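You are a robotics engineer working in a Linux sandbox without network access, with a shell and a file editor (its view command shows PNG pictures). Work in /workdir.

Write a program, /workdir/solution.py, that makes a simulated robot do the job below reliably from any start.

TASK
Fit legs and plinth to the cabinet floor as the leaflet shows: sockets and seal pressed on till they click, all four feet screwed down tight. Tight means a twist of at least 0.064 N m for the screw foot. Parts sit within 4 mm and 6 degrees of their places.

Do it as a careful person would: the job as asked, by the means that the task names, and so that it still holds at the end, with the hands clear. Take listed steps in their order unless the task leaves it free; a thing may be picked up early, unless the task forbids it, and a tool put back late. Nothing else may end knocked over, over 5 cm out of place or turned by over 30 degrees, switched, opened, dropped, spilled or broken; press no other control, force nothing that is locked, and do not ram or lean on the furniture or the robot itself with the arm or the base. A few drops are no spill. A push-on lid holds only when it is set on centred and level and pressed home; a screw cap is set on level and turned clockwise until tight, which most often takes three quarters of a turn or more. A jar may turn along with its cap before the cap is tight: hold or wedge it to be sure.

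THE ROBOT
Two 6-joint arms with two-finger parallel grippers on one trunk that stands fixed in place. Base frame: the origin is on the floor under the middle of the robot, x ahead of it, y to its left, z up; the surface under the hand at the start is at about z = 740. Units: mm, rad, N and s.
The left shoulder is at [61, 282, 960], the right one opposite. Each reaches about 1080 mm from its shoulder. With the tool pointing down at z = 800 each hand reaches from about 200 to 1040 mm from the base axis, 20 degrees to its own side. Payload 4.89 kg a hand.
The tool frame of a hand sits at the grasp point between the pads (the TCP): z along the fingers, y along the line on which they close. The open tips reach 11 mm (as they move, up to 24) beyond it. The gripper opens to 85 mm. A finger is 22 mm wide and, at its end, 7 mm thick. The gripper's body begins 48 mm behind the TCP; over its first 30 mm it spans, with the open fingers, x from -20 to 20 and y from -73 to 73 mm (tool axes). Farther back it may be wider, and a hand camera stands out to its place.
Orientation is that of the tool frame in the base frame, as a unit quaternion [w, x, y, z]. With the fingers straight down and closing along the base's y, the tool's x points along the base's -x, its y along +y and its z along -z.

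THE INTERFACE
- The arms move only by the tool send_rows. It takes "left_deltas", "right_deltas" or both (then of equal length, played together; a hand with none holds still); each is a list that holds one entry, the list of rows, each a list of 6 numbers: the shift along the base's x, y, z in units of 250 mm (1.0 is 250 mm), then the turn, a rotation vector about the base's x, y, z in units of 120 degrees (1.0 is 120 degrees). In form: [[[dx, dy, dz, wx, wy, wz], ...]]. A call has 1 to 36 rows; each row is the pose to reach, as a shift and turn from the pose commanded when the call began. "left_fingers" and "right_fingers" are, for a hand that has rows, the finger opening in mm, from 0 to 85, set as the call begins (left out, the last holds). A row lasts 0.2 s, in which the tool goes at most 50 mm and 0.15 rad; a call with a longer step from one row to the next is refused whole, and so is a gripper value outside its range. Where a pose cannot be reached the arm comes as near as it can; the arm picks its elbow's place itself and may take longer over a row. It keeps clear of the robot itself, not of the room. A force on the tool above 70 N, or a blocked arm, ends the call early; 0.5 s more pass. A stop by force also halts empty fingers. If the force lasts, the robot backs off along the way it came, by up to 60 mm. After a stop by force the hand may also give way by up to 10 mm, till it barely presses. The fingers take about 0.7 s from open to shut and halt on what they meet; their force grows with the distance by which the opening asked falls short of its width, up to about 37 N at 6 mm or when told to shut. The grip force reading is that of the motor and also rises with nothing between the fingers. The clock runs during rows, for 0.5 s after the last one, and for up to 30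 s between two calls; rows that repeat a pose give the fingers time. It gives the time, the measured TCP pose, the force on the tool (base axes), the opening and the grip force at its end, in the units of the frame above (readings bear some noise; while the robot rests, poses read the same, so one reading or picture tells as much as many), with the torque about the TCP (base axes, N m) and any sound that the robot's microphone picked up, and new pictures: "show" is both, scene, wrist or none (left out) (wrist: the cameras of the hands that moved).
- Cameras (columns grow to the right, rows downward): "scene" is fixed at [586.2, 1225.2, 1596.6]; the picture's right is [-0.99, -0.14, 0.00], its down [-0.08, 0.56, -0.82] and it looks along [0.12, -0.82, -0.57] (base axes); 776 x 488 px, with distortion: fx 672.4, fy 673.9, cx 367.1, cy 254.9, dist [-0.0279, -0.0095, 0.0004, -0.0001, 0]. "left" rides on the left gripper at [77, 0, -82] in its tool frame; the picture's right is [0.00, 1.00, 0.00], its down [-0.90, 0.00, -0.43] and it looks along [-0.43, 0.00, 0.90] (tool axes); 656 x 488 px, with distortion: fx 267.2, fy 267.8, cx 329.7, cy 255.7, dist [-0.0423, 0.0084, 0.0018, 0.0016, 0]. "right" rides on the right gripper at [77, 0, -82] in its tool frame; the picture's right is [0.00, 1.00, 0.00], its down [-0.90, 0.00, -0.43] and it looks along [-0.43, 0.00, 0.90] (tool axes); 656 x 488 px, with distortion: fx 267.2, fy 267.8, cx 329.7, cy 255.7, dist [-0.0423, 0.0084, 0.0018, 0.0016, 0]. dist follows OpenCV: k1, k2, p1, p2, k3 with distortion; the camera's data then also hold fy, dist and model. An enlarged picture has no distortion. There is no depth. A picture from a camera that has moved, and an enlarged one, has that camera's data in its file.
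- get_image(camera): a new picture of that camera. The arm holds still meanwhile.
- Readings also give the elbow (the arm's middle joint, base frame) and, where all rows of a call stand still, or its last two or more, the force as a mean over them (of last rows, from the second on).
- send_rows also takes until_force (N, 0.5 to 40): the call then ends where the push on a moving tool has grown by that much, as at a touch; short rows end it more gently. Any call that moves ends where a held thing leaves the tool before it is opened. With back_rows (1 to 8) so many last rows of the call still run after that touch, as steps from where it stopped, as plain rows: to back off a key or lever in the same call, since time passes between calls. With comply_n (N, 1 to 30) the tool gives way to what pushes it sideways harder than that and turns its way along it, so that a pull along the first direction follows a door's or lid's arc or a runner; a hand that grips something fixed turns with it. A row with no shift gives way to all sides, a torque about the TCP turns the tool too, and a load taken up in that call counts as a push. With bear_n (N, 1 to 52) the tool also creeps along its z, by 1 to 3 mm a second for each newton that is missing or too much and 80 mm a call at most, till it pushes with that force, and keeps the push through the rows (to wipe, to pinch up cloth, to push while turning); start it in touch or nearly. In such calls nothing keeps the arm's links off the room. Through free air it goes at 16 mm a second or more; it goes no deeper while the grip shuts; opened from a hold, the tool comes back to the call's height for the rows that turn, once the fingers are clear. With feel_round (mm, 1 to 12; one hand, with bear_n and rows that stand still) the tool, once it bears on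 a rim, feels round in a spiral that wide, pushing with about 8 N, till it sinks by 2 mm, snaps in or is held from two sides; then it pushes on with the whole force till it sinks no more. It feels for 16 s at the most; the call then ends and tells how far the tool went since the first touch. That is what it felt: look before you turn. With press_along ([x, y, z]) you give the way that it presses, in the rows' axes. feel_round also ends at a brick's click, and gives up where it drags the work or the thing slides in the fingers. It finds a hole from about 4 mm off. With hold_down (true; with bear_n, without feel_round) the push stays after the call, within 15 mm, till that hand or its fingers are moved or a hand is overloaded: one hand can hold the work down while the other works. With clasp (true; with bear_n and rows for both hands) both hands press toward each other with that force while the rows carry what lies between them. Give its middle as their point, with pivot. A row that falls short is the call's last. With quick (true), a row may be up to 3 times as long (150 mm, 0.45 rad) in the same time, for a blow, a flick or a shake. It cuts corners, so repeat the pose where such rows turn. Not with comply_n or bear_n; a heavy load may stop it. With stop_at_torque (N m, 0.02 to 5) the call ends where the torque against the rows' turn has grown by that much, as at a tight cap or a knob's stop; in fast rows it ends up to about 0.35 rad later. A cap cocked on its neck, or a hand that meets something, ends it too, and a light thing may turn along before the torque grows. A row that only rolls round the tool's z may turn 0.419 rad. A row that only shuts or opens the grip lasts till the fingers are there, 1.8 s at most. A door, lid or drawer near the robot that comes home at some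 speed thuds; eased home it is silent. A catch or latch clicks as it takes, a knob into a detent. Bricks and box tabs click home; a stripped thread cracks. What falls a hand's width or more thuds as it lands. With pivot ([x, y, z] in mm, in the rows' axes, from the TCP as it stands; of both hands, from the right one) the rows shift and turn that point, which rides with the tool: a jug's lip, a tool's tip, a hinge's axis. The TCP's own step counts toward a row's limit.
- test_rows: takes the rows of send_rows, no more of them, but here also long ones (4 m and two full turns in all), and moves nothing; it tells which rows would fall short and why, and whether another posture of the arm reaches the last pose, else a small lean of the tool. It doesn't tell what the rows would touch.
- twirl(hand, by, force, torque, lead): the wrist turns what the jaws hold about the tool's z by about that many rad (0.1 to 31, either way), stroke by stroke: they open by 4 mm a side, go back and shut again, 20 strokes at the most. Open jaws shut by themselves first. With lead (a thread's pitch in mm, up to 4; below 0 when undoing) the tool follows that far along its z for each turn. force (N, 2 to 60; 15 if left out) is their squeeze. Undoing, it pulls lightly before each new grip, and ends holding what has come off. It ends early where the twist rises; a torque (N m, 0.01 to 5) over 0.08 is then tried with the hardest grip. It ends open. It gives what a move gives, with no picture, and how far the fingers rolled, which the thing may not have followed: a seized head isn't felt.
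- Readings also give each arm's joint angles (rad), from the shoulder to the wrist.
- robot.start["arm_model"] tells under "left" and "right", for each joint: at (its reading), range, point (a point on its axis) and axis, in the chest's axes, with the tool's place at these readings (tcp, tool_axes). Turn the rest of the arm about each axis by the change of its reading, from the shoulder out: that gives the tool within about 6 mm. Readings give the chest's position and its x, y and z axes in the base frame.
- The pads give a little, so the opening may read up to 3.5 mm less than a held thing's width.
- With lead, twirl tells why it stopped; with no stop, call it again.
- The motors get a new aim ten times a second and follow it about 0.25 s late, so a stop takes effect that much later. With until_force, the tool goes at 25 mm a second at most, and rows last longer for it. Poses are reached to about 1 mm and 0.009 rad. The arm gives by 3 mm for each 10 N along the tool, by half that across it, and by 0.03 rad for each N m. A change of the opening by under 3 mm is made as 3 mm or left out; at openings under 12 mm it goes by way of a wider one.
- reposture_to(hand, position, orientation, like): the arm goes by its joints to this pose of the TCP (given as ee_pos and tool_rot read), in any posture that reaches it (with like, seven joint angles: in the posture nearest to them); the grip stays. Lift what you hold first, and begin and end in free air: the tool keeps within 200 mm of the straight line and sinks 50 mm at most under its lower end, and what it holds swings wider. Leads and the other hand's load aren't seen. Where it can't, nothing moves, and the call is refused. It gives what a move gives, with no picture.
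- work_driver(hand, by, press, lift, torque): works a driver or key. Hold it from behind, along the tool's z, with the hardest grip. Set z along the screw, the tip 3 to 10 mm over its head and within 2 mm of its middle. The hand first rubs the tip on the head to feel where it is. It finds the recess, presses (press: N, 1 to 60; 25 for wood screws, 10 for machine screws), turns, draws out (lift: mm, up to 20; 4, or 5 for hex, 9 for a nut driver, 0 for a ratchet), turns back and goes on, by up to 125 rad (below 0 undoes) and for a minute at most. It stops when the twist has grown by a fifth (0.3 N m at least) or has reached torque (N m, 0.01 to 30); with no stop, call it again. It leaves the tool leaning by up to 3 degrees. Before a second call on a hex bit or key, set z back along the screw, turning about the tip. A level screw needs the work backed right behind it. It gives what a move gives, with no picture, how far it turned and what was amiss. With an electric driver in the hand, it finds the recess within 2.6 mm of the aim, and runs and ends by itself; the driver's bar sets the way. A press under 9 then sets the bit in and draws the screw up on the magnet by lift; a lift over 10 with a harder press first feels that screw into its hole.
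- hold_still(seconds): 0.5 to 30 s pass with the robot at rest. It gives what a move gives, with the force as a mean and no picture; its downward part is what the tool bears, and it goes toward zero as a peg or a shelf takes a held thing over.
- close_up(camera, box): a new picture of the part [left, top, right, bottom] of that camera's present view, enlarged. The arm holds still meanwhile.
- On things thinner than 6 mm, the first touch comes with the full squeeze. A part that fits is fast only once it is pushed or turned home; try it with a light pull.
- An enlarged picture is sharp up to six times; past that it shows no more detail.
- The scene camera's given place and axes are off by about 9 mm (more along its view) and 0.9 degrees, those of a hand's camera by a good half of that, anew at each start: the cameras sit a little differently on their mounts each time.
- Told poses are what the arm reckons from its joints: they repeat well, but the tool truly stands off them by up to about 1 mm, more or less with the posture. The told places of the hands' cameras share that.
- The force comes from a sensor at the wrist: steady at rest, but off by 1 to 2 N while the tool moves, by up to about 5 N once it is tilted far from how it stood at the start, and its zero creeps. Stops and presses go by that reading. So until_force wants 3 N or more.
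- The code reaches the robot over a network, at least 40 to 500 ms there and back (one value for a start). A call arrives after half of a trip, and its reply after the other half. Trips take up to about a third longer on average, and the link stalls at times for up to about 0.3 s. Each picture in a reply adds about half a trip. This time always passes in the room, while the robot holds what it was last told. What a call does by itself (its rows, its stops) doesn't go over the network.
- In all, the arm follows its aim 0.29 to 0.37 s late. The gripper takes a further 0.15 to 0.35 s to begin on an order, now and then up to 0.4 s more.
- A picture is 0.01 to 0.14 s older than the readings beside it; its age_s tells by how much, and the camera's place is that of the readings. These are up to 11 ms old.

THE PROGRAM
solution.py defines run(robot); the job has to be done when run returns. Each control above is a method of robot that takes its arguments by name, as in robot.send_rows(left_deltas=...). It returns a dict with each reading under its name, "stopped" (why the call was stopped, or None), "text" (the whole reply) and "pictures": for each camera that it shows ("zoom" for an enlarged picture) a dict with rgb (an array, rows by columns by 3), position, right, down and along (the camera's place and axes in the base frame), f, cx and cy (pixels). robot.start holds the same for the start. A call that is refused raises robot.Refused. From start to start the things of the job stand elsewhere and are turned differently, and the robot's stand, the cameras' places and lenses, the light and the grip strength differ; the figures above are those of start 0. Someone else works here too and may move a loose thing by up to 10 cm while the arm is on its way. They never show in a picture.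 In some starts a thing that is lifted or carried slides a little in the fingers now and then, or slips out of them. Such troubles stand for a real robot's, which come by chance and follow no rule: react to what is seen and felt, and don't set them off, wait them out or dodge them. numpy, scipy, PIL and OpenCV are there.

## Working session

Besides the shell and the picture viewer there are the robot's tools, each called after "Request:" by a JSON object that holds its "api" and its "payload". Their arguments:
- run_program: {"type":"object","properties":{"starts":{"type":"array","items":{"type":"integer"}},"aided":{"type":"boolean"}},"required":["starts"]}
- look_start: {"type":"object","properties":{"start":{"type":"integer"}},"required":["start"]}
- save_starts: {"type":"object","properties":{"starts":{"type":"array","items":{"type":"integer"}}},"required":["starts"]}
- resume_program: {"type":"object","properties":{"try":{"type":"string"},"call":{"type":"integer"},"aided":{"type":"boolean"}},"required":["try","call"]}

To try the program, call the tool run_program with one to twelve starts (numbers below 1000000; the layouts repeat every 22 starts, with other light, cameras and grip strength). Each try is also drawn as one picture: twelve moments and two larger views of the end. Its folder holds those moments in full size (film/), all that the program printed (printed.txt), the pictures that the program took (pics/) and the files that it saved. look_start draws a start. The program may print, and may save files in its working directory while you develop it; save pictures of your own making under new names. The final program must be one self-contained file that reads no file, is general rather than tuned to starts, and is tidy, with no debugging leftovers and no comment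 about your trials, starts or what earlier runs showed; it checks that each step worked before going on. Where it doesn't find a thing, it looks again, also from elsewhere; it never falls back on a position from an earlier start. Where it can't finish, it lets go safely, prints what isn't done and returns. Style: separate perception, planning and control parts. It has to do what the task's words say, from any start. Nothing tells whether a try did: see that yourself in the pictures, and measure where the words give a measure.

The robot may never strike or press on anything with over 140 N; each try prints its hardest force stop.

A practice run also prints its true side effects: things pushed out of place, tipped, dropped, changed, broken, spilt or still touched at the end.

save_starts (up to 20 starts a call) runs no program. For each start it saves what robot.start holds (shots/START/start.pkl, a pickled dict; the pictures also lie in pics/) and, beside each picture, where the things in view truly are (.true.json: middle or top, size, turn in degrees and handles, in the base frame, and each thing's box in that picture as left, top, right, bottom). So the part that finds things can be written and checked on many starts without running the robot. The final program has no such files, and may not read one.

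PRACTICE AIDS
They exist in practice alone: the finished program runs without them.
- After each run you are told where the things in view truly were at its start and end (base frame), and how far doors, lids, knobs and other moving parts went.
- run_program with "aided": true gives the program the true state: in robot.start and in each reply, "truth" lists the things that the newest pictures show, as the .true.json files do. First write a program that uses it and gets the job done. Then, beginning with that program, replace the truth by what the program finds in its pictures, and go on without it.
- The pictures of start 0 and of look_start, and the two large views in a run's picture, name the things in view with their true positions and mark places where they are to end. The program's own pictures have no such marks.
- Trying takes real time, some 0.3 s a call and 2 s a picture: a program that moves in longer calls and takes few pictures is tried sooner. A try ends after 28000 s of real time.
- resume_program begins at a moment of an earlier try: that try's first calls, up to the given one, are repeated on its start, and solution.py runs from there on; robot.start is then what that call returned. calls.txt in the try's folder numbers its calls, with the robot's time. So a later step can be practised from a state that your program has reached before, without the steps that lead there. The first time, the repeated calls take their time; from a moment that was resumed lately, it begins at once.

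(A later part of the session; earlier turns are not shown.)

```bash
cd /workdir && sed -n 1,380p src/b_perception.py
```

```text
# ======================================================================================
# Perception
# ======================================================================================

def camera_pose(picture):
    pose = shift(*picture["position"])
    axes = np.array([picture["right"], picture["down"], picture["along"]]).T
    pose[:3, :3] = Rotation.from_matrix(axes).as_matrix()
    return pose


class View:
    """A picture freed of distortion, with its camera's place and what blocks its sight."""

    def __init__(self, picture, correction=np.eye(4), blockers=Solids()):
        self.f, self.centre = picture["f"], np.array([picture["cx"], picture["cy"]])
        self.rgb = np.ascontiguousarray(picture["rgb"])
        self.size = np.array(self.rgb.shape[1::-1])
        self.told, self.blockers = camera_pose(picture), blockers
        self.pose = self.told @ correction
        self.tray = None  # the colour in which it shows the tray, once that is worked out
        if "dist" in picture:
            (cx, cy), f = self.centre, self.f
            given, wanted = (np.array([[f, 0, cx], [0, fy, cy], [0, 0, 1.0]])
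                             for fy in (picture.get("fy", f), f))
            maps = cv2.initUndistortRectifyMap(given, np.array(picture["dist"], float), None,
                                               wanted, tuple(self.size), cv2.CV_32FC1)
            self.rgb = cv2.remap(self.rgb, *maps, cv2.INTER_CUBIC, borderMode=cv2.BORDER_REPLICATE)

    @property
    def eye(self):
        return self.pose[:3, 3]

    def correct(self, correction):
        self.pose = self.told @ correction
        self.__dict__.pop("blind", None)

    def project(self, points):
        """Pixel places and depths of points."""
        local = (points - self.eye) @ self.pose[:3, :3]
        depth = local[..., 2]
        return local[..., :2] * (self.f / np.maximum(depth, 2.0))[..., None] + self.centre, depth

    def on_plane(self, pixels, plane):
        """Where the rays through pixels meet the xy plane of a pose, in that pose's frame."""
        camera = inv(plane) @ self.pose
        rays = np.c_[(pixels - self.centre) / self.f, np.ones(len(pixels))] @ camera[:3, :3].T
        return camera[:3, 3] - rays * (camera[2, 3] / rays[:, 2:])

    def frames(self, pixels, depth, margin=0.0):
        return ((pixels > margin) & (pixels < self.size - 1 - margin)).all(-1) & (depth > 20)

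    def silhouette(self, solids):
        mask = np.zeros(self.rgb.shape[:2], np.uint8)
        for corners in solids.corners():
            pixels, depth = self.project(corners)
            if depth.min() > 0:
                outline = cv2.convexHull(np.rint(pixels.clip(-9e3, 9e3) * 8).astype(np.int32))
                cv2.fillConvexPoly(mask, outline, 1, shift=3)
        return mask > 0

    def blind(self):
        return self.silhouette(self.blockers.grown(1.5))

    @functools.lru_cache(maxsize=10)
    def slopes(self):
        """The structure tensor of the picture, with colour counting more than brightness."""
        root = np.sqrt(self.rgb.astype(np.float32) + 4)
        mixed = cv2.GaussianBlur(2 * root - 1.2 * root.mean(2, keepdims=True), (0, 0), 0.7)
        dx, dy = (cv2.Scharr(mixed, -1, *order, scale=1 / 32) for order in ((1, 0), (0, 1)))
        return np.dstack([(dx * dx - dy * dy).mean(2), 2 * (dx * dy).mean(2)])

    def edges_across(self, pixels, normals, reach):
        """Offsets (px) and strengths (0 to 1) of the best edges along each normal."""
        offsets = np.arange(-reach - 1, reach + 2)
        places = (pixels[:, None] + offsets[:, None] * normals[:, None]).astype(np.float32)
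        tensor = cv2.remap(self.slopes(), places, None, cv2.INTER_LINEAR)
        nx, ny = normals.T[..., None]
        slope = np.sqrt(np.maximum(tensor[..., 0] * (nx * nx - ny * ny)
                                   + tensor[..., 1] * 2 * nx * ny, 0))
        before, here, after = slope[:, :-2], slope[:, 1:-1], slope[:, 2:]
        peaks = np.where((here > before) & (here >= after), here, 0)
        fine = offsets[1:-1] + (before - after) / np.minimum(2 * (before + after - 2 * here), -1e-6)
        best = np.argsort(-peaks / (1 + np.abs(offsets[1:-1]) / reach), axis=1)[:, :4]
        fine, peaks = (np.take_along_axis(values, best, 1) for values in (fine, peaks))
        return np.where(peaks > 0, fine, 0), peaks ** 2 / (peaks ** 2 + 0.2 ** 2)

    def read(self, image, points):
        """The values of a per-pixel image at points, and which of the points are in sight."""
        matrix = inv(self.pose)[:3].astype(np.float32)
        x, y, z = matrix[:, :3] @ points.T.astype(np.float32) + matrix[:, 3:]
        scale = np.float32(self.f) / np.maximum(z, 2)
        (cx, cy), (width, height) = (self.centre + 0.5).tolist(), self.size.tolist()
        column, row = (x * scale + cx).astype(np.int32), (y * scale + cy).astype(np.int32)
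        sight = (column > 0) & (column < width) & (row > 0) & (row < height) & (z > 20)
        index = np.where(sight, row * width + column, 0)
        return image.reshape(-1, *image.shape[2:])[index], sight & ~self.blind.ravel()[index]


def dark_spots(view):
    """Centres of the small dark spots on bright ground in a picture."""
    grey = cv2.cvtColor(view.rgb, cv2.COLOR_RGB2GRAY).astype(np.float32) + 1
    ground = cv2.morphologyEx(grey, cv2.MORPH_CLOSE,
                              cv2.getStructuringElement(cv2.MORPH_ELLIPSE, (25, 25)))
    shade = grey / ground
    _, _, stats, _ = cv2.connectedComponentsWithStats((shade < 0.7).astype(np.uint8))
    bright, spots = 0.7 * np.percentile(grey, 98), []
    for x, y, width, height, area in stats[1:]:
        patch = np.s_[y - 2:y + height + 2, x - 2:x + width + 2]
        if (5 < area < 400 and area > 0.5 * width * height and min(x, y) >= 2
                and np.percentile(grey[patch], 80) > bright and not view.blind[patch].any()):
            row, column = ndimage.center_of_mass(np.clip((0.92 - shade[patch]) / 0.4, 0, 1))
            spots.append((x - 2 + column, y - 2 + row))
    return np.reshape(spots, (-1, 2))


def match_holes(view, floor):
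    """The floor's holes that a picture shows: their places on the floor and in the picture."""
    spots = dark_spots(view)
    places = view.on_plane(spots, floor)
    near = (np.abs(places[:, :2]) < (150, 190)).all(1)
    spots, places = spots[near], places[near]
    best = np.empty((0, 3)), np.empty((0, 2))
    for angle, place, hole in itertools.product((0, -7, 7, -14, 14), places, HOLES):
        if norm(place - hole) < 60:
            holes = apply(turn("z", angle), HOLES - hole) + place
            gaps = norm(places[None] - holes[:, None], axis=2)
            found = gaps.min(1) < 13
            if found.sum() > max(len(best[0]), 4):
                best = HOLES[found], spots[gaps.argmin(1)[found]]
    return best


def calibrate(views, floor):
    """How a hand's camera truly sits and where the floor lies, from pictures of its holes."""
    matches = [(view, *match_holes(view, floor)) for view in views]
    matches = [match for match in matches if len(match[1])]
    if len(matches) < 3:
        return None

    def unpack(x):
        return (shift(*x[:3]) @ spin(x[3:6] / 1e3),
                floor @ shift(*x[6:9]) @ spin([0, 0, x[9] / 1e3]))

    def errors(x):
        correction, pose = unpack(x)
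        found = [x[:6] / (50, 50, 50, 100, 100, 100)]
        for view, holes, spots in matches:
            view.pose = view.told @ correction
            found.append((view.project(apply(pose, holes))[0] - spots).ravel())
        return np.concatenate(found)

    rough = optimize.least_squares(errors, np.zeros(10), loss="soft_l1")
    fine = optimize.least_squares(errors, rough.x, loss="cauchy", f_scale=0.4)
    return unpack(fine.x) if np.median(np.abs(errors(fine.x))) < 0.5 else None


@dataclass
class Fit:
    """A pose found in pictures; quality is the share of the expected edges that show there."""
    pose: np.ndarray
    quality: float
    samples: int

    @property
    def merit(self):
        """Grows with each edge sample that shows, and falls with each that does not."""
        return (self.quality - 0.25) * self.samples

    @property
    def rank(self):
        """For comparing poses of one thing, of which some show more edges than others."""
        return self.quality * self.samples ** 0.25


def edge_evidence(shape, pose, view, others, reach):
    """For each edge sample in sight: its pixel shift per twist, and the edges found near it."""
    outline = shape.outline(apply(inv(pose), view.eye[None])[0])
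    points, ways = apply(pose, outline[:, :3]), outline[:, 3:] @ pose[:3, :3].T
    pixels, depth = view.project(points)
    keep = view.frames(pixels, depth, 4)
    if keep.any():
        hiders = shape.solids.grown(-0.7).moved(pose) + view.blockers + others
        keep[keep] = ~hiders.hide(points[keep], view.eye)
    across = np.cross(points - view.eye, ways)
    keep &= norm(across, axis=1) > 0.25 * norm(points - view.eye, axis=1)
    if not keep.any():
        return None
    points, pixels, depth, across = points[keep], pixels[keep], depth[keep], across[keep]
    normals = (across @ view.pose[:3, :3])[:, :2]
    length = norm(normals, axis=1, keepdims=True)
    gain = across / length * (view.f / depth[:, None])
    jacobian = np.c_[gain, np.cross(points - apply(pose, shape.middle[None]), gain)]
    span = max(3, int(reach * view.f / depth.mean() + 1))
    return jacobian, *view.edges_across(pixels, normals / length, span)


def fit_edges(shape, guess, views, others=Solids(), reaches=(5, 3, 1.5), slack=(10, 0.3)):
    """Draw a shape's edges onto those of the pictures.

    The reaches (mm) are how far each round searches. The slack is how far the guess may be off,
    in mm and rad, as one pair or for each of the six freedoms in the base axes.
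    """
    stiffness = np.diag(1 / np.repeat(slack, 6 // len(slack)) ** 2)
    pose, moved = guess, np.zeros(6)
    for reach in reaches:
        found = [edge_evidence(shape, pose, view, others, reach) for view in views]
        found = [evidence for evidence in found if evidence]
        if not found:
            return Fit(guess, 0.0, 0)
        jacobian, offsets, strengths = map(np.concatenate, zip(*found))
        scale = norm(jacobian[:, :3], axis=1, keepdims=True)
        twist = np.zeros(6)
        for share in (0.6, 0.5, 0.4, 0.3, 0.25, 0.2, 0.2, 0.2):
            spread = np.maximum(share * reach * scale, 0.6)
            errors = offsets - (jacobian @ twist)[:, None]
            belief = strengths * np.exp(-0.5 * (errors / spread) ** 2)
            weights = belief / (belief.sum(1, keepdims=True) + 0.25) / spread ** 2 / 8
            twist = np.linalg.solve((jacobian.T * weights.sum(1)) @ jacobian + stiffness,
                                    jacobian.T @ (weights * offsets).sum(1) - stiffness @ moved)
        moved += twist
        pose = nudge(pose, twist, apply(pose, shape.middle[None])[0])
    errors = (offsets - (jacobian @ twist)[:, None]) / np.maximum(0.6 * scale, 0.8)
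    return Fit(pose, (strengths * np.exp(-0.5 * errors ** 2)).max(1).mean(), len(offsets))


def floor_guesses(view, height):
    """Poses of the floor that put its holes on the dark spots of a picture, best first."""
    places, guesses = view.on_plane(dark_spots(view), shift(z=height)), []
    spans = norm(places[:, None] - places, axis=2)
    for first, second in itertools.permutations(HOLES, 2):
        way = second - first
        for i, j in np.argwhere(np.triu(np.abs(spans / norm(way) - 1) < 0.06)):
            seen = places[j] - places[i]
            yaw = np.arctan2(np.cross(way, seen)[2], way @ seen)
            pose = shift(*places[i]) @ spin(yaw * UP) @ shift(*-first)
            misses = norm(apply(pose, HOLES)[:, None] - places, axis=2).min(1)
            guesses.append((np.minimum(misses, 12).mean(), shift(z=height) @ pose))
    distinct = []
    for _, pose in sorted(guesses, key=lambda guess: guess[0]):
        if len(distinct) < 24 and all(norm(pose - other) > 15 for other in distinct):
            distinct.append(pose)
    return distinct


def find_floor(views, height):
    """The rough pose of the cabinet floor, from its holes, its outline and its stripe."""
    fits = [fit_edges(FLOOR, guess, [view], reaches=(10, 6, 4, 2), slack=(20, 0.05))
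            for view in views for guess in floor_guesses(view, height)]
    fit = max(fits, key=lambda fit: fit.merit, default=None)
    log("floor", [f"{f.merit:3.0f}:{f.quality:.2f}/{heading(f.pose):.0f}" for f in fits])  # DEV
    if fit and fit.quality > 0.72 and fit.samples > 50:
        return shift(*fit.pose[:2, 3], height) @ turn("z", heading(fit.pose))
    return None


def ramp(values, low, high):
    return np.clip((values - low) / (high - low), 0, 1)


def tray_colour(view, floor):
    """The logarithm of the wooden tray's colour in a picture, or None if too little shows."""
    places = grid(np.arange(-160, 161, 10), np.r_[-440:-170:10, 180:441:10], [TRAY_Z])
    colours, sight = view.read(view.rgb, apply(floor, places))
    colours = np.log(colours[sight] + 6.0)
    if len(colours) < 40:
        return None
    warmth = colours[:, 0] - colours[:, 2]
    return np.median(colours[warmth >= np.percentile(warmth, 25)], axis=0)


def tones_of(view):
    """Maps of how surely each pixel of a view shows wood, red, blue or white.

    Colours are taken relative to the tray's, which cancels the camera's cast and exposure.
    """
    colour = np.log(cv2.GaussianBlur(view.rgb.astype(np.float32), (0, 0), 0.7) + 6)
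    r, g, b = cv2.split(colour - view.tray.astype(np.float32))
    red = ramp(r - 2 * g + b, 0.2, 0.45)
    wood = ramp(r - b, -0.37, -0.25) * (1 - red) * ramp(g, -1.3, -0.9)
    return {"red": red, "wood": wood, "blue": ramp(r - b, -0.52, -0.64),
            "white": ramp(g, 0.5, 0.75) * (1 - wood), "pale": ramp(g, 0.1, 0.5) * (1 - wood)}


def find_leaflet(views, floor):
    """The pose of the leaflet, which leans on its stand beyond the floor's stripe."""
    slope = turn("y", -60)
    rim = square_edge(0, 297, -210, 210, 0, 45)
    inner, outer = (apply(slope, rim[:, :3] + by * np.cross(rim[:, 3:], UP)) for by in (-9, 9))
    best = floor @ shift(250, 0, BENCH_Z + 5)
    for moves in (grid(np.arange(-110, 111, 12), np.arange(-380, 381, 12), np.arange(-28, 29, 4)),
                  grid(np.arange(-12, 13, 3), np.arange(-12, 13, 3), np.arange(-4, 5, 1))):
        turns = {angle: turn("z", angle) for angle in set(moves[:, 2])}
        poses = np.array([turns[angle] for angle in moves[:, 2]])
        poses[:, :2, 3] = moves[:, :2]
        poses = best @ poses
        total, count = np.zeros((2, len(poses)))
        for view in views:
            pale = tones_of(view)["pale"]
            for pair in zip(inner, outer):
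                (a, sight_a), (b, sight_b) = (view.read(pale, apply(poses, point[None])[:, 0])
                                              for point in pair)
                total += (a - b) * sight_a * sight_b
                count += sight_a & sight_b
        best = poses[np.argmax(total / (count + 100))]
    fit = fit_edges(LEAFLET, best, views, reaches=(8, 4, 2), slack=(20, 20, 1, 0.01, 0.01, 0.1))
    return fit.pose if fit.quality > 0.3 else None


def emptiness(view, tone, floor, known):
    """Per pixel: how surely no thing of this tone lies along its ray, and how much that tells."""
    tones = tones_of(view)
    panel = view.silhouette(FLOOR.solids.moved(floor))
    bare = np.maximum(tones["wood"], tones["white"] * panel)
    empty = {"grey": bare, "red": 1 - tones["red"], "white": 1 - tones["white"],
             "blue": np.maximum(bare, 0.6 * (1 - tones["blue"]))}[tone]
    coarse = grid(*(np.arange(0, size, 4) + 1.5 for size in view.size))
    ground = view.on_plane(coarse, floor @ shift(z=BENCH_Z))
    ahead = view.project(apply(floor @ shift(z=BENCH_Z), ground))[1] > 0
    bench = ahead & (BENCH.distance(ground + UP * BENCH_Z) < 0.1)
    bench = cv2.resize(bench.reshape(-1, len(range(0, view.size[1], 4))).T.astype(np.uint8),
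                       tuple(view.size), interpolation=cv2.INTER_NEAREST)
    telling = (bench > 0) & ~view.silhouette(known) | (tone in ("red", "blue"))
    return np.dstack([empty, np.maximum(empty, telling)])


def portions(count, size=10000):
    """Slices by which to work through a long array in little memory."""
    return [slice(first, first + size) for first in range(0, count, size)]


class Hull:
    """The room that things of one tone may fill, carved out of a block by many pictures."""

    STEP = 4.0

    def __init__(self, tone, views, floor, region, known):
        low, high = region
        self.frame, self.tone, self.views, self.known = floor @ shift(*low), tone, views, known
        axes = [np.arange(0, size, self.STEP, np.float32) for size in np.subtract(high, low)]
        points = apply(self.frame.astype(np.float32), grid(*axes))
        fill, cells = np.zeros(len(points), np.float32), np.arange(len(points), dtype=np.int32)
        votes = np.zeros((len(points), 2), np.float32)
        for number, view in enumerate(views):
            empty = emptiness(view, tone, floor, known)
            for part in portions(len(points)):
                vote, sight = view.read(empty, points[part])
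                away = np.square(points[part] - view.eye.astype(np.float32)) @ np.ones(3, np.float32)
                votes[part] += vote * (sight * ramp(away, 800 ** 2, 400 ** 2))[:, None]
            if number % 2:
                left = votes[:, 0] < 1.2 + 0.45 * votes[:, 1]
                points, cells, votes = points[left], cells[left], votes[left]
        share = ramp((votes[:, 0] + 0.8) / (votes[:, 1] + 1.4), 0.5, 0.22)
        points, cells, share = points[share > 0], cells[share > 0], share[share > 0]
        solids = known + (BENCH + TRAY).moved(floor)
        for part in portions(len(points)):
            fill[cells[part]] = share[part] * (solids.distance(points[part]) > 1.5)
        self.fill = fill.reshape([len(axis) for axis in axes])

    def clear(self, solids):
        cells = np.argwhere(self.fill > 0)
        for part in portions(len(cells)):
            taken = solids.distance(apply(self.frame, cells[part] * self.STEP)) < 3
            self.fill[tuple(cells[part][taken].T)] = 0

    def proposals(self, shape, places, each):
        """For each of the most likely places, poses in which a shape fills the hull well."""
        if shape.long:
            return self.long_proposals(shape)
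        turns, inside, shell = template(shape)
        margin = int(shape.radius / self.STEP) + 6
        fill = np.pad(np.uint8(self.fill * 255), margin)
        strides, flat = np.array(fill.strides, np.int32), fill.ravel()
        inside, shell = (np.rint(p / self.STEP).astype(np.int32) @ strides for p in (inside, shell))

        def scores(cell, which=slice(None)):
            index = np.int32((cell + margin) @ strides)
```

```bash
cd /workdir && sed -n 381,724p src/b_perception.py
```

```text
            return flat[index + inside[which]].mean(1) - 0.7 * flat[index + shell[which]].mean(1)

        thick = ndimage.uniform_filter(self.fill, 5 if shape.tone == "grey" else 7)[::2, ::2, ::2]
        cells = 2 * np.argwhere(thick > (0.5 if shape.tone == "grey" else 0.07))
        rough = np.array([scores(cell, slice(None, None, 1 + len(turns) // 300)).max()
                          for cell in cells])
        found = []
        while len(cells) and len(found) < places and rough.max() > 30:
            around = cells[rough.argmax()] + grid(*[(-1, 0, 1)] * 3)
            fine = np.array([scores(cell) for cell in around])
            poses = []
            for k in np.argsort(-fine.max(0) - 20 * turns[:, 2, 2] ** 9)[:25 * each]:
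                pose = self.frame @ shift(*around[fine[:, k].argmax()] * self.STEP) @ turns[k]
                if len(poses) < each and all(shape.differs(pose, old)[1] > 28 for old in poses):
                    poses.append(pose)
            found.append(poses)
            far = norm(cells - around[13], axis=1) * self.STEP > 24
            cells, rough = cells[far], rough[far]
        return found

    def long_proposals(self, shape):
        """Poses that lay a long shape along each large lump of the hull, and over its colour."""
        labels, count = ndimage.label(self.fill > 0.5, np.ones((3, 3, 3)))
        sizes = np.bincount(labels.ravel())[1:]
        poses = []
        for label in 1 + np.argsort(-sizes)[:3]:
            points = apply(self.frame, np.argwhere(labels == label) * self.STEP)
            if len(points) < 150:
                break
            _, axes = np.linalg.eigh(np.cov(points.T))
            frame = np.eye(4)
            level = np.cross(UP, axes[:, 2]) / norm(np.cross(UP, axes[:, 2]))
            frame[:3, :3] = np.array([axes[:, 2], level, np.cross(axes[:, 2], level)]).T
            local = points @ frame[:3, :3]
            frame[:3, 3] = frame[:3, :3] @ np.percentile(local, (2, 98), axis=0).mean(0)
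            laid = [frame @ shift(y=aside) @ turn("x", roll) @ shift(z=-shape.middle[2])
                    for aside in (0, -13, 13) for roll in (0, 90)]
            views = best_views(self.views, frame[:3, 3])
            poses.append(laid + [fit_colour(shape, guess, views, self.known) for guess in laid[:2]])
        return poses


def fit_colour(shape, guess, views, known):
    """Move a shape until its main body covers as much of its colour as it can, and little else."""
    corners, gains = next(shape.solids.corners()), []
    for view in views:
        colour = tones_of(view)[shape.tone]
        gain = colour - (1 - colour) * ~(view.blind | view.silhouette(known))
        gains.append(cv2.resize(gain, None, fx=0.5, fy=0.5, interpolation=cv2.INTER_AREA))

    def cover(pose):
        total = 0.0
        for view, gain in zip(views, gains):
            pixels = view.project(apply(pose, corners))[0].clip(-2e3, 2e3)
            outline = cv2.convexHull(np.rint(pixels * 4 - 2).astype(np.int32))
            mask = cv2.fillConvexPoly(np.zeros(gain.shape, np.uint8), outline, 1, shift=3)
            total += cv2.mean(gain, mask)[0] * cv2.countNonZero(mask)
        return total

    best = cover(guess), guess
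    moves = np.r_[np.eye(6), -np.eye(6)] * (1, 1, 1, 1 / 60, 1 / 150, 1 / 150)
    for step in np.repeat((16, 8, 4, 2), 5):
        for move in step * moves:
            pose = best[1] @ nudge(np.eye(4), move, corners.mean(0))
            best = max(best, (cover(pose), pose), key=lambda pair: pair[0])
    return best[1]


@functools.lru_cache(maxsize=None)
def template(shape):
    """Turns of a shape about its centre, with points inside it and just around it for each."""
    step = 12 if shape is TUBE else 18
    rolls = [0] if shape.round else np.arange(0, 360 / shape.folds, step)
    turns = np.array([
        turn("z", bearing) @ turn("y", tilt) @ turn("z", roll - bearing)
        for tilt in np.linspace(0, 180, 2 * round(90 / step) + 1)
        for bearing in np.linspace(0, 360, max(1, round(360 * np.sin(np.radians(tilt)) / step)),
                                   endpoint=False)
        for roll in rolls])
    points = shape.middle + np.random.default_rng(0).uniform(-1, 1, (20000, 3)) * shape.radius
    depth = np.maximum(shape.solids.distance(points), -shape.bore.distance(points))
    turns = turns @ shift(*-points[depth < 0].mean(0))
    ways = np.array([(turn("z", 137.5 * i) @ turn("y", rise))[:3, 0]
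                     for i, rise in enumerate(np.linspace(-35, 25, 70))])
    corners = apply(turns, np.concatenate(list(shape.solids.corners())))
    rim = np.stack([corners[np.arange(len(turns)), (corners @ way).argmax(1)] for way in ways], 1)
    return turns, apply(turns, points[(depth < -1) & (depth > -7)][:70]), rim + 4 * ways


def best_views(views, point, count=8):
    """The views that show a point largest."""
    seeing = [view for view in views if view.read(view.blind, point[None])[1][0]]
    return sorted(seeing, key=lambda view: norm(view.eye - point) / view.f)[:count]


def levelled(shape, pose):
    """The pose turned about its middle, till the axis that is most nearly upright is quite so."""
    axis = pose[:3, np.abs(pose[2, :3]).argmax()]
    righting = Rotation.align_vectors(UP, axis * np.sign(axis[2]))[0].as_rotvec()
    return nudge(pose, np.r_[0, 0, 0, righting], shape.centre(pose))


def best_fit(shape, guesses, views, others):
    """The best fit from rough guesses, and from the turned poses that it is easily taken for."""
    middle, rounds = shape.centre(guesses[0]), (11, 7, 4, 2.5, 1.5)
    views, others = best_views(views, middle), others.near(middle, shape.radius + 60)
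    best = max((fit_edges(shape, guess, views, others, rounds) for guess in guesses),
               key=lambda fit: fit.merit)
    if best.quality < 0.24:
        return best
    rivals = [best] + [fit_edges(shape, best.pose @ twist, views, others, (6, 3, 1.5))
                       for twist in shape.lookalikes]
    rivals += [fit_edges(shape, levelled(shape, fit.pose), views, others, rounds[1:],
                         (10, 10, 10, 0.005, 0.005, 0.3))
               for fit in sorted(rivals, key=lambda fit: -fit.merit)[:4]]
    best = max(rivals, key=lambda fit: fit.rank)
    for step in (40, 40, 20, 10) if shape.long else ():
        slid = [fit_edges(shape, best.pose @ shift(way * step), views, others, (6, 3, 1.5))
                for way in (-1, 1)]
        best = max([best] + slid, key=lambda fit: fit.rank)
    return best


def find_things(wanted, views, floor, region, known):
    """Find things in a region of the floor's frame; wanted is a list of their shapes.

    Clear cases are taken first, and what is left is searched for with more and more care.
    """
    wanted, found = list(wanted), []
    fixed = (BENCH + TRAY + FIXTURES + FLOOR.solids).grown(-1).moved(floor)
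    panel = box(-142, 142, -162, 162, -18, 12).moved(floor)
    for tone in ("blue", "white", "red", "grey"):
        hull = None
        for each, least in ((1, 0.5), (4, 0.45), (12, 0.42), (36, 0.36)):
            shapes = [shape for shape in dict.fromkeys(wanted) if shape.tone == tone]
            if not shapes:
                break
            hull = hull or Hull(tone, views, floor, region,
                                known + panel if tone == "white" else known)
            fits = [(shape, best_fit(shape, guesses, views, known + fixed)) for shape in shapes
                    for guesses in hull.proposals(shape, wanted.count(shape) + min(2 + each // 2, 8), each)]
            for shape, fit in sorted(fits, key=lambda pair: -pair[1].merit):
                skin = apply(fit.pose, shape.skin)
                clash = (known.distance(skin) < 0) | (fixed.distance(skin) < -3)
                rests = (known + fixed).distance(skin).min() < 6
                if shape in wanted and fit.quality > least and clash.mean() < 0.06 and rests:
                    wanted.remove(shape)
                    found.append(Thing(shape, fit.pose))
                    log('  found', shape.name, shape.centre(fit.pose).round(1), f'lean {lean(fit.pose):.0f} q {fit.quality:.2f}')  # DEV
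                    known += shape.solids.moved(fit.pose)
                    hull.clear(shape.solids.moved(fit.pose))
    return found


@dataclass(eq=False)
class Thing:
    """A part of the kit, or another thing in the room."""
    shape: Shape
    pose: np.ndarray
    seat: int = None      # the number of the seat that it has been fitted to
    fast: bool = False    # it has snapped in or is screwed down
    jammed: bool = False  # it sits on a seat, but does not go home

    @property
    def centre(self):
        return self.shape.centre(self.pose)

    @property
    def skin(self):
        return apply(self.pose, self.shape.skin)

    @property
    def solids(self):
        return self.shape.solids.moved(self.pose)


class Scene:
    """Where things are believed to be."""

    REGION = (-215, -600, -30), (330, 600, 130)

    def __init__(self, floor):
        self.floor = Thing(FLOOR, floor)
        self.leaflet = None
        self.things = []
        self.missed = []   # places where a thing has been looked for in vain
        self.spurned = []  # tool poses at which a hand has failed to take hold

    def loose(self, shape=None):
        return [thing for thing in self.things
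                if thing.seat is None and shape in (None, thing.shape)]

    def fitted(self):
        return [thing for thing in self.things if thing.seat is not None]

    def missing(self):
        """The shapes of the parts whose place is not known."""
        return [shape for shape, seats in SEATS.items()
                for _ in seats[sum(thing.shape is shape for thing in self.things):]]

    def vacant(self):
        """The seats that are still to be filled, in the leaflet's order."""
        filled = [(thing.shape, thing.seat) for thing in self.fitted()]
        return [(shape, number) for shape, seats in SEATS.items() for number in range(len(seats))
                if (shape, number) not in filled]

    def seat(self, shape, number):
        """Where a part belongs; the seal's place is on the board, wherever that stands."""
        boards = [thing for thing in self.fitted() if thing.shape is BOARD and shape is SEAL]
        base = boards[0].pose @ inv(SEATS[BOARD][0]) if boards else self.floor.pose
        return base @ SEATS[shape][number]

    def place(self, thing):
        """Where on the floor a fitted part belongs."""
        return thing.shape.twin_near(self.floor.pose @ SEATS[thing.shape][thing.seat], thing.pose)

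    def astray(self, *limits):
        """The fitted parts that are off their places by more than so many mm or degrees."""
        return [thing for thing in self.fitted()
                if np.any(np.greater(thing.shape.differs(thing.pose, self.place(thing)), limits))]

    def rise_over_seat(self, thing, number):
        """How high a thing is over a seat; infinite if it is not in line with it."""
        seat = self.seat(thing.shape, number)
        offset = thing.centre - thing.shape.centre(seat)
        in_line = norm(offset[:2]) < 6 and thing.shape.differs(thing.pose, seat)[1] < 6
        return offset[2] if in_line and offset[2] > -5 else np.inf

    def marks(self, shape, number):
        """The host of a part, with those of its edge points that lie where the part enters."""
        zone = JOINTS[shape].zone.moved(self.seat(shape, number))
        edges = [(host, apply(host.pose, host.shape.edges[:, :3]))
                 for host in [self.floor] + self.fitted()]
        found = [(host, points[zone.distance(points) < 0]) for host, points in edges]
        return max(found, key=lambda pair: len(pair[1]))

    def furniture(self):
        """What stands fixed, or the room in which the leaflet may stand while it is not found."""
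        fixed = (BENCH + TRAY + FIXTURES).moved(self.floor.pose)
        if self.leaflet:
            return fixed + self.leaflet.solids
        return fixed + box(200, 495, -600, 600, -90, 240).moved(self.floor.pose)

    def obstacles(self, but=None):
        return self.furniture() + joined(thing.solids for thing in [self.floor] + self.things
                                         if thing is not but)

    def headroom(self):
        """The room in which a thing may stand unseen, and which an empty hand keeps out of."""
        return box(-400, 700, -800, 800, -400, 112).moved(self.floor.pose)

    def refit(self, thing, views, slack, guesses=(), reaches=((3, 1.5, 1), (7, 4, 2, 1.5, 1))):
        """Fit a thing anew, near to where it is believed to be or to other guesses."""
        others = self.obstacles(thing).near(thing.centre, thing.shape.radius + 150).grown(-1)
        fits = [fit_edges(thing.shape, guess, views, others, rounds, slack)
                for guess in (thing.pose, *guesses) for rounds in reaches]
        return max(fits, key=lambda fit: fit.quality * fit.samples ** 0.15 + 0.05 * (fit is fits[0]))

    def gone(self, things, views):
        """Those of the things that near views should show in their places, but do not."""
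        gone = []
        for thing in things:
            near = [view for view in best_views(views, thing.centre)
                    if norm(view.eye - thing.centre) < 440]
            fit = self.refit(thing, near, (1.5, 0.03),
                             reaches=[(3, 1.5) if thing.seat is None else (6, 3, 1.5)])
            doubted = any(norm(thing.centre - place) < 4 for place in self.missed)
            if fit.samples > 60 and fit.quality < 0.45: log("   watch", thing.shape.name, thing.seat, thing.centre.round(), f"{fit.quality:.2f}/{fit.samples}")  # DEV
            if fit.samples > 60 and fit.quality < 0.25 and not doubted:
                gone.append(thing)
        return gone

    def forget(self, thing):
        self.things.remove(thing)
        self.missed.append(thing.centre)

    def follow_floor(self, views):
        """The tray lies loose; if it has been shifted, the floor and its parts have gone along."""
        floor, views = self.floor, best_views(views, self.floor.centre, 6)
        slack, reaches = (30, 30, 0.05, 1e-4, 1e-4, 0.1), [(14, 8, 4, 2)]
        fit = self.refit(floor, views, slack, reaches=reaches)
        log(f"  floor q {fit.quality:.2f}/{fit.samples}", diff(FLOOR, floor.pose, fit.pose))  # DEV
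        if fit.quality < 0.35:
            around = [floor.pose @ shift(x, y) @ turn("z", yaw)
                      for x, y, yaw in grid(range(-48, 49, 16), range(-48, 49, 16), (-6, 0, 6))]
            fit = self.refit(floor, views, slack, around, reaches)
            log(f"  floor q {fit.quality:.2f}/{fit.samples}", diff(FLOOR, floor.pose, fit.pose))  # DEV
        shifted = norm(floor.skin - apply(fit.pose, FLOOR.skin), axis=1).max() > 5
        if shifted and fit.quality > 0.38 and fit.samples > 150:
            self.move_floor(fit.pose)

    def move_floor(self, pose):
        move = pose @ inv(self.floor.pose)
        for thing in [self.floor] + self.fitted():
            thing.pose = move @ thing.pose

    def gauge(self, views):
        """Measure the floor, the clips and the plinth in the same pictures; tell if they show.

        What the arm and its camera are off by then hardly enters their places on the floor.
        """
        base = self.refit(Thing(BASE, self.floor.pose), views, (3, 3, 2, 0.002, 0.002, 0.02))
        log(f"  base q {base.quality:.2f}/{base.samples}", diff(FLOOR, self.floor.pose, base.pose))  # DEV
        if base.quality < 0.35:
            return False
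        self.move_floor(base.pose)
        for thing in self.fitted():
            if thing.shape is SEAL:
                thing.pose = self.seat(SEAL, 0)
            elif thing.shape in (CLIP, BOARD):
                fit = self.refit(thing, views, (3, 3, 0.5, 0.01, 0.02, 0.1))
                log(f"  gauge {thing.shape.name} q {fit.quality:.2f}/{fit.samples}", diff(thing.shape, self.place(thing), fit.pose))  # DEV
                if fit.quality > 0.35:
                    thing.pose = fit.pose
                elif fit.samples > 100:
                    return False
        return True

    def find_seated(self, views):
        """A part that is nowhere else to be found may sit on the seat that is next in turn."""
        for shape, number in self.vacant()[:1]:
            thing = Thing(shape, self.seat(shape, number))
            if shape in self.missing() and all(norm(thing.centre - other.centre) > 20
                                               for other in self.loose(shape)):
                fit = self.refit(thing, best_views(views, thing.centre), (2, 0.03),
                                 [shift(z=rise) @ thing.pose for rise in (5, 10, 15)])
                log(f"  seated? {shape.name} q {fit.quality:.2f}/{fit.samples}", diff(shape, thing.pose, fit.pose))  # DEV
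                if fit.quality > 0.5:
                    self.things.append(Thing(shape, fit.pose))

    def discover(self, views):
        """Bring the scene up to date with pictures taken from many sides."""
        floor = self.floor.pose
        for view in views:
            view.tray = tray_colour(view, floor)
        views = [view for view in views if view.tray is not None]
        if not self.leaflet:
            pose = find_leaflet(views, floor)
            self.leaflet = None if pose is None else Thing(LEAFLET, pose)
        for thing in self.gone([thing for thing in self.things if not thing.fast], views):
            self.forget(thing)
        known = joined(thing.solids for thing in [self.leaflet, *self.things] if thing)
        self.things += find_things(self.missing(), views, floor, self.REGION, known)
        self.find_seated(views)
```

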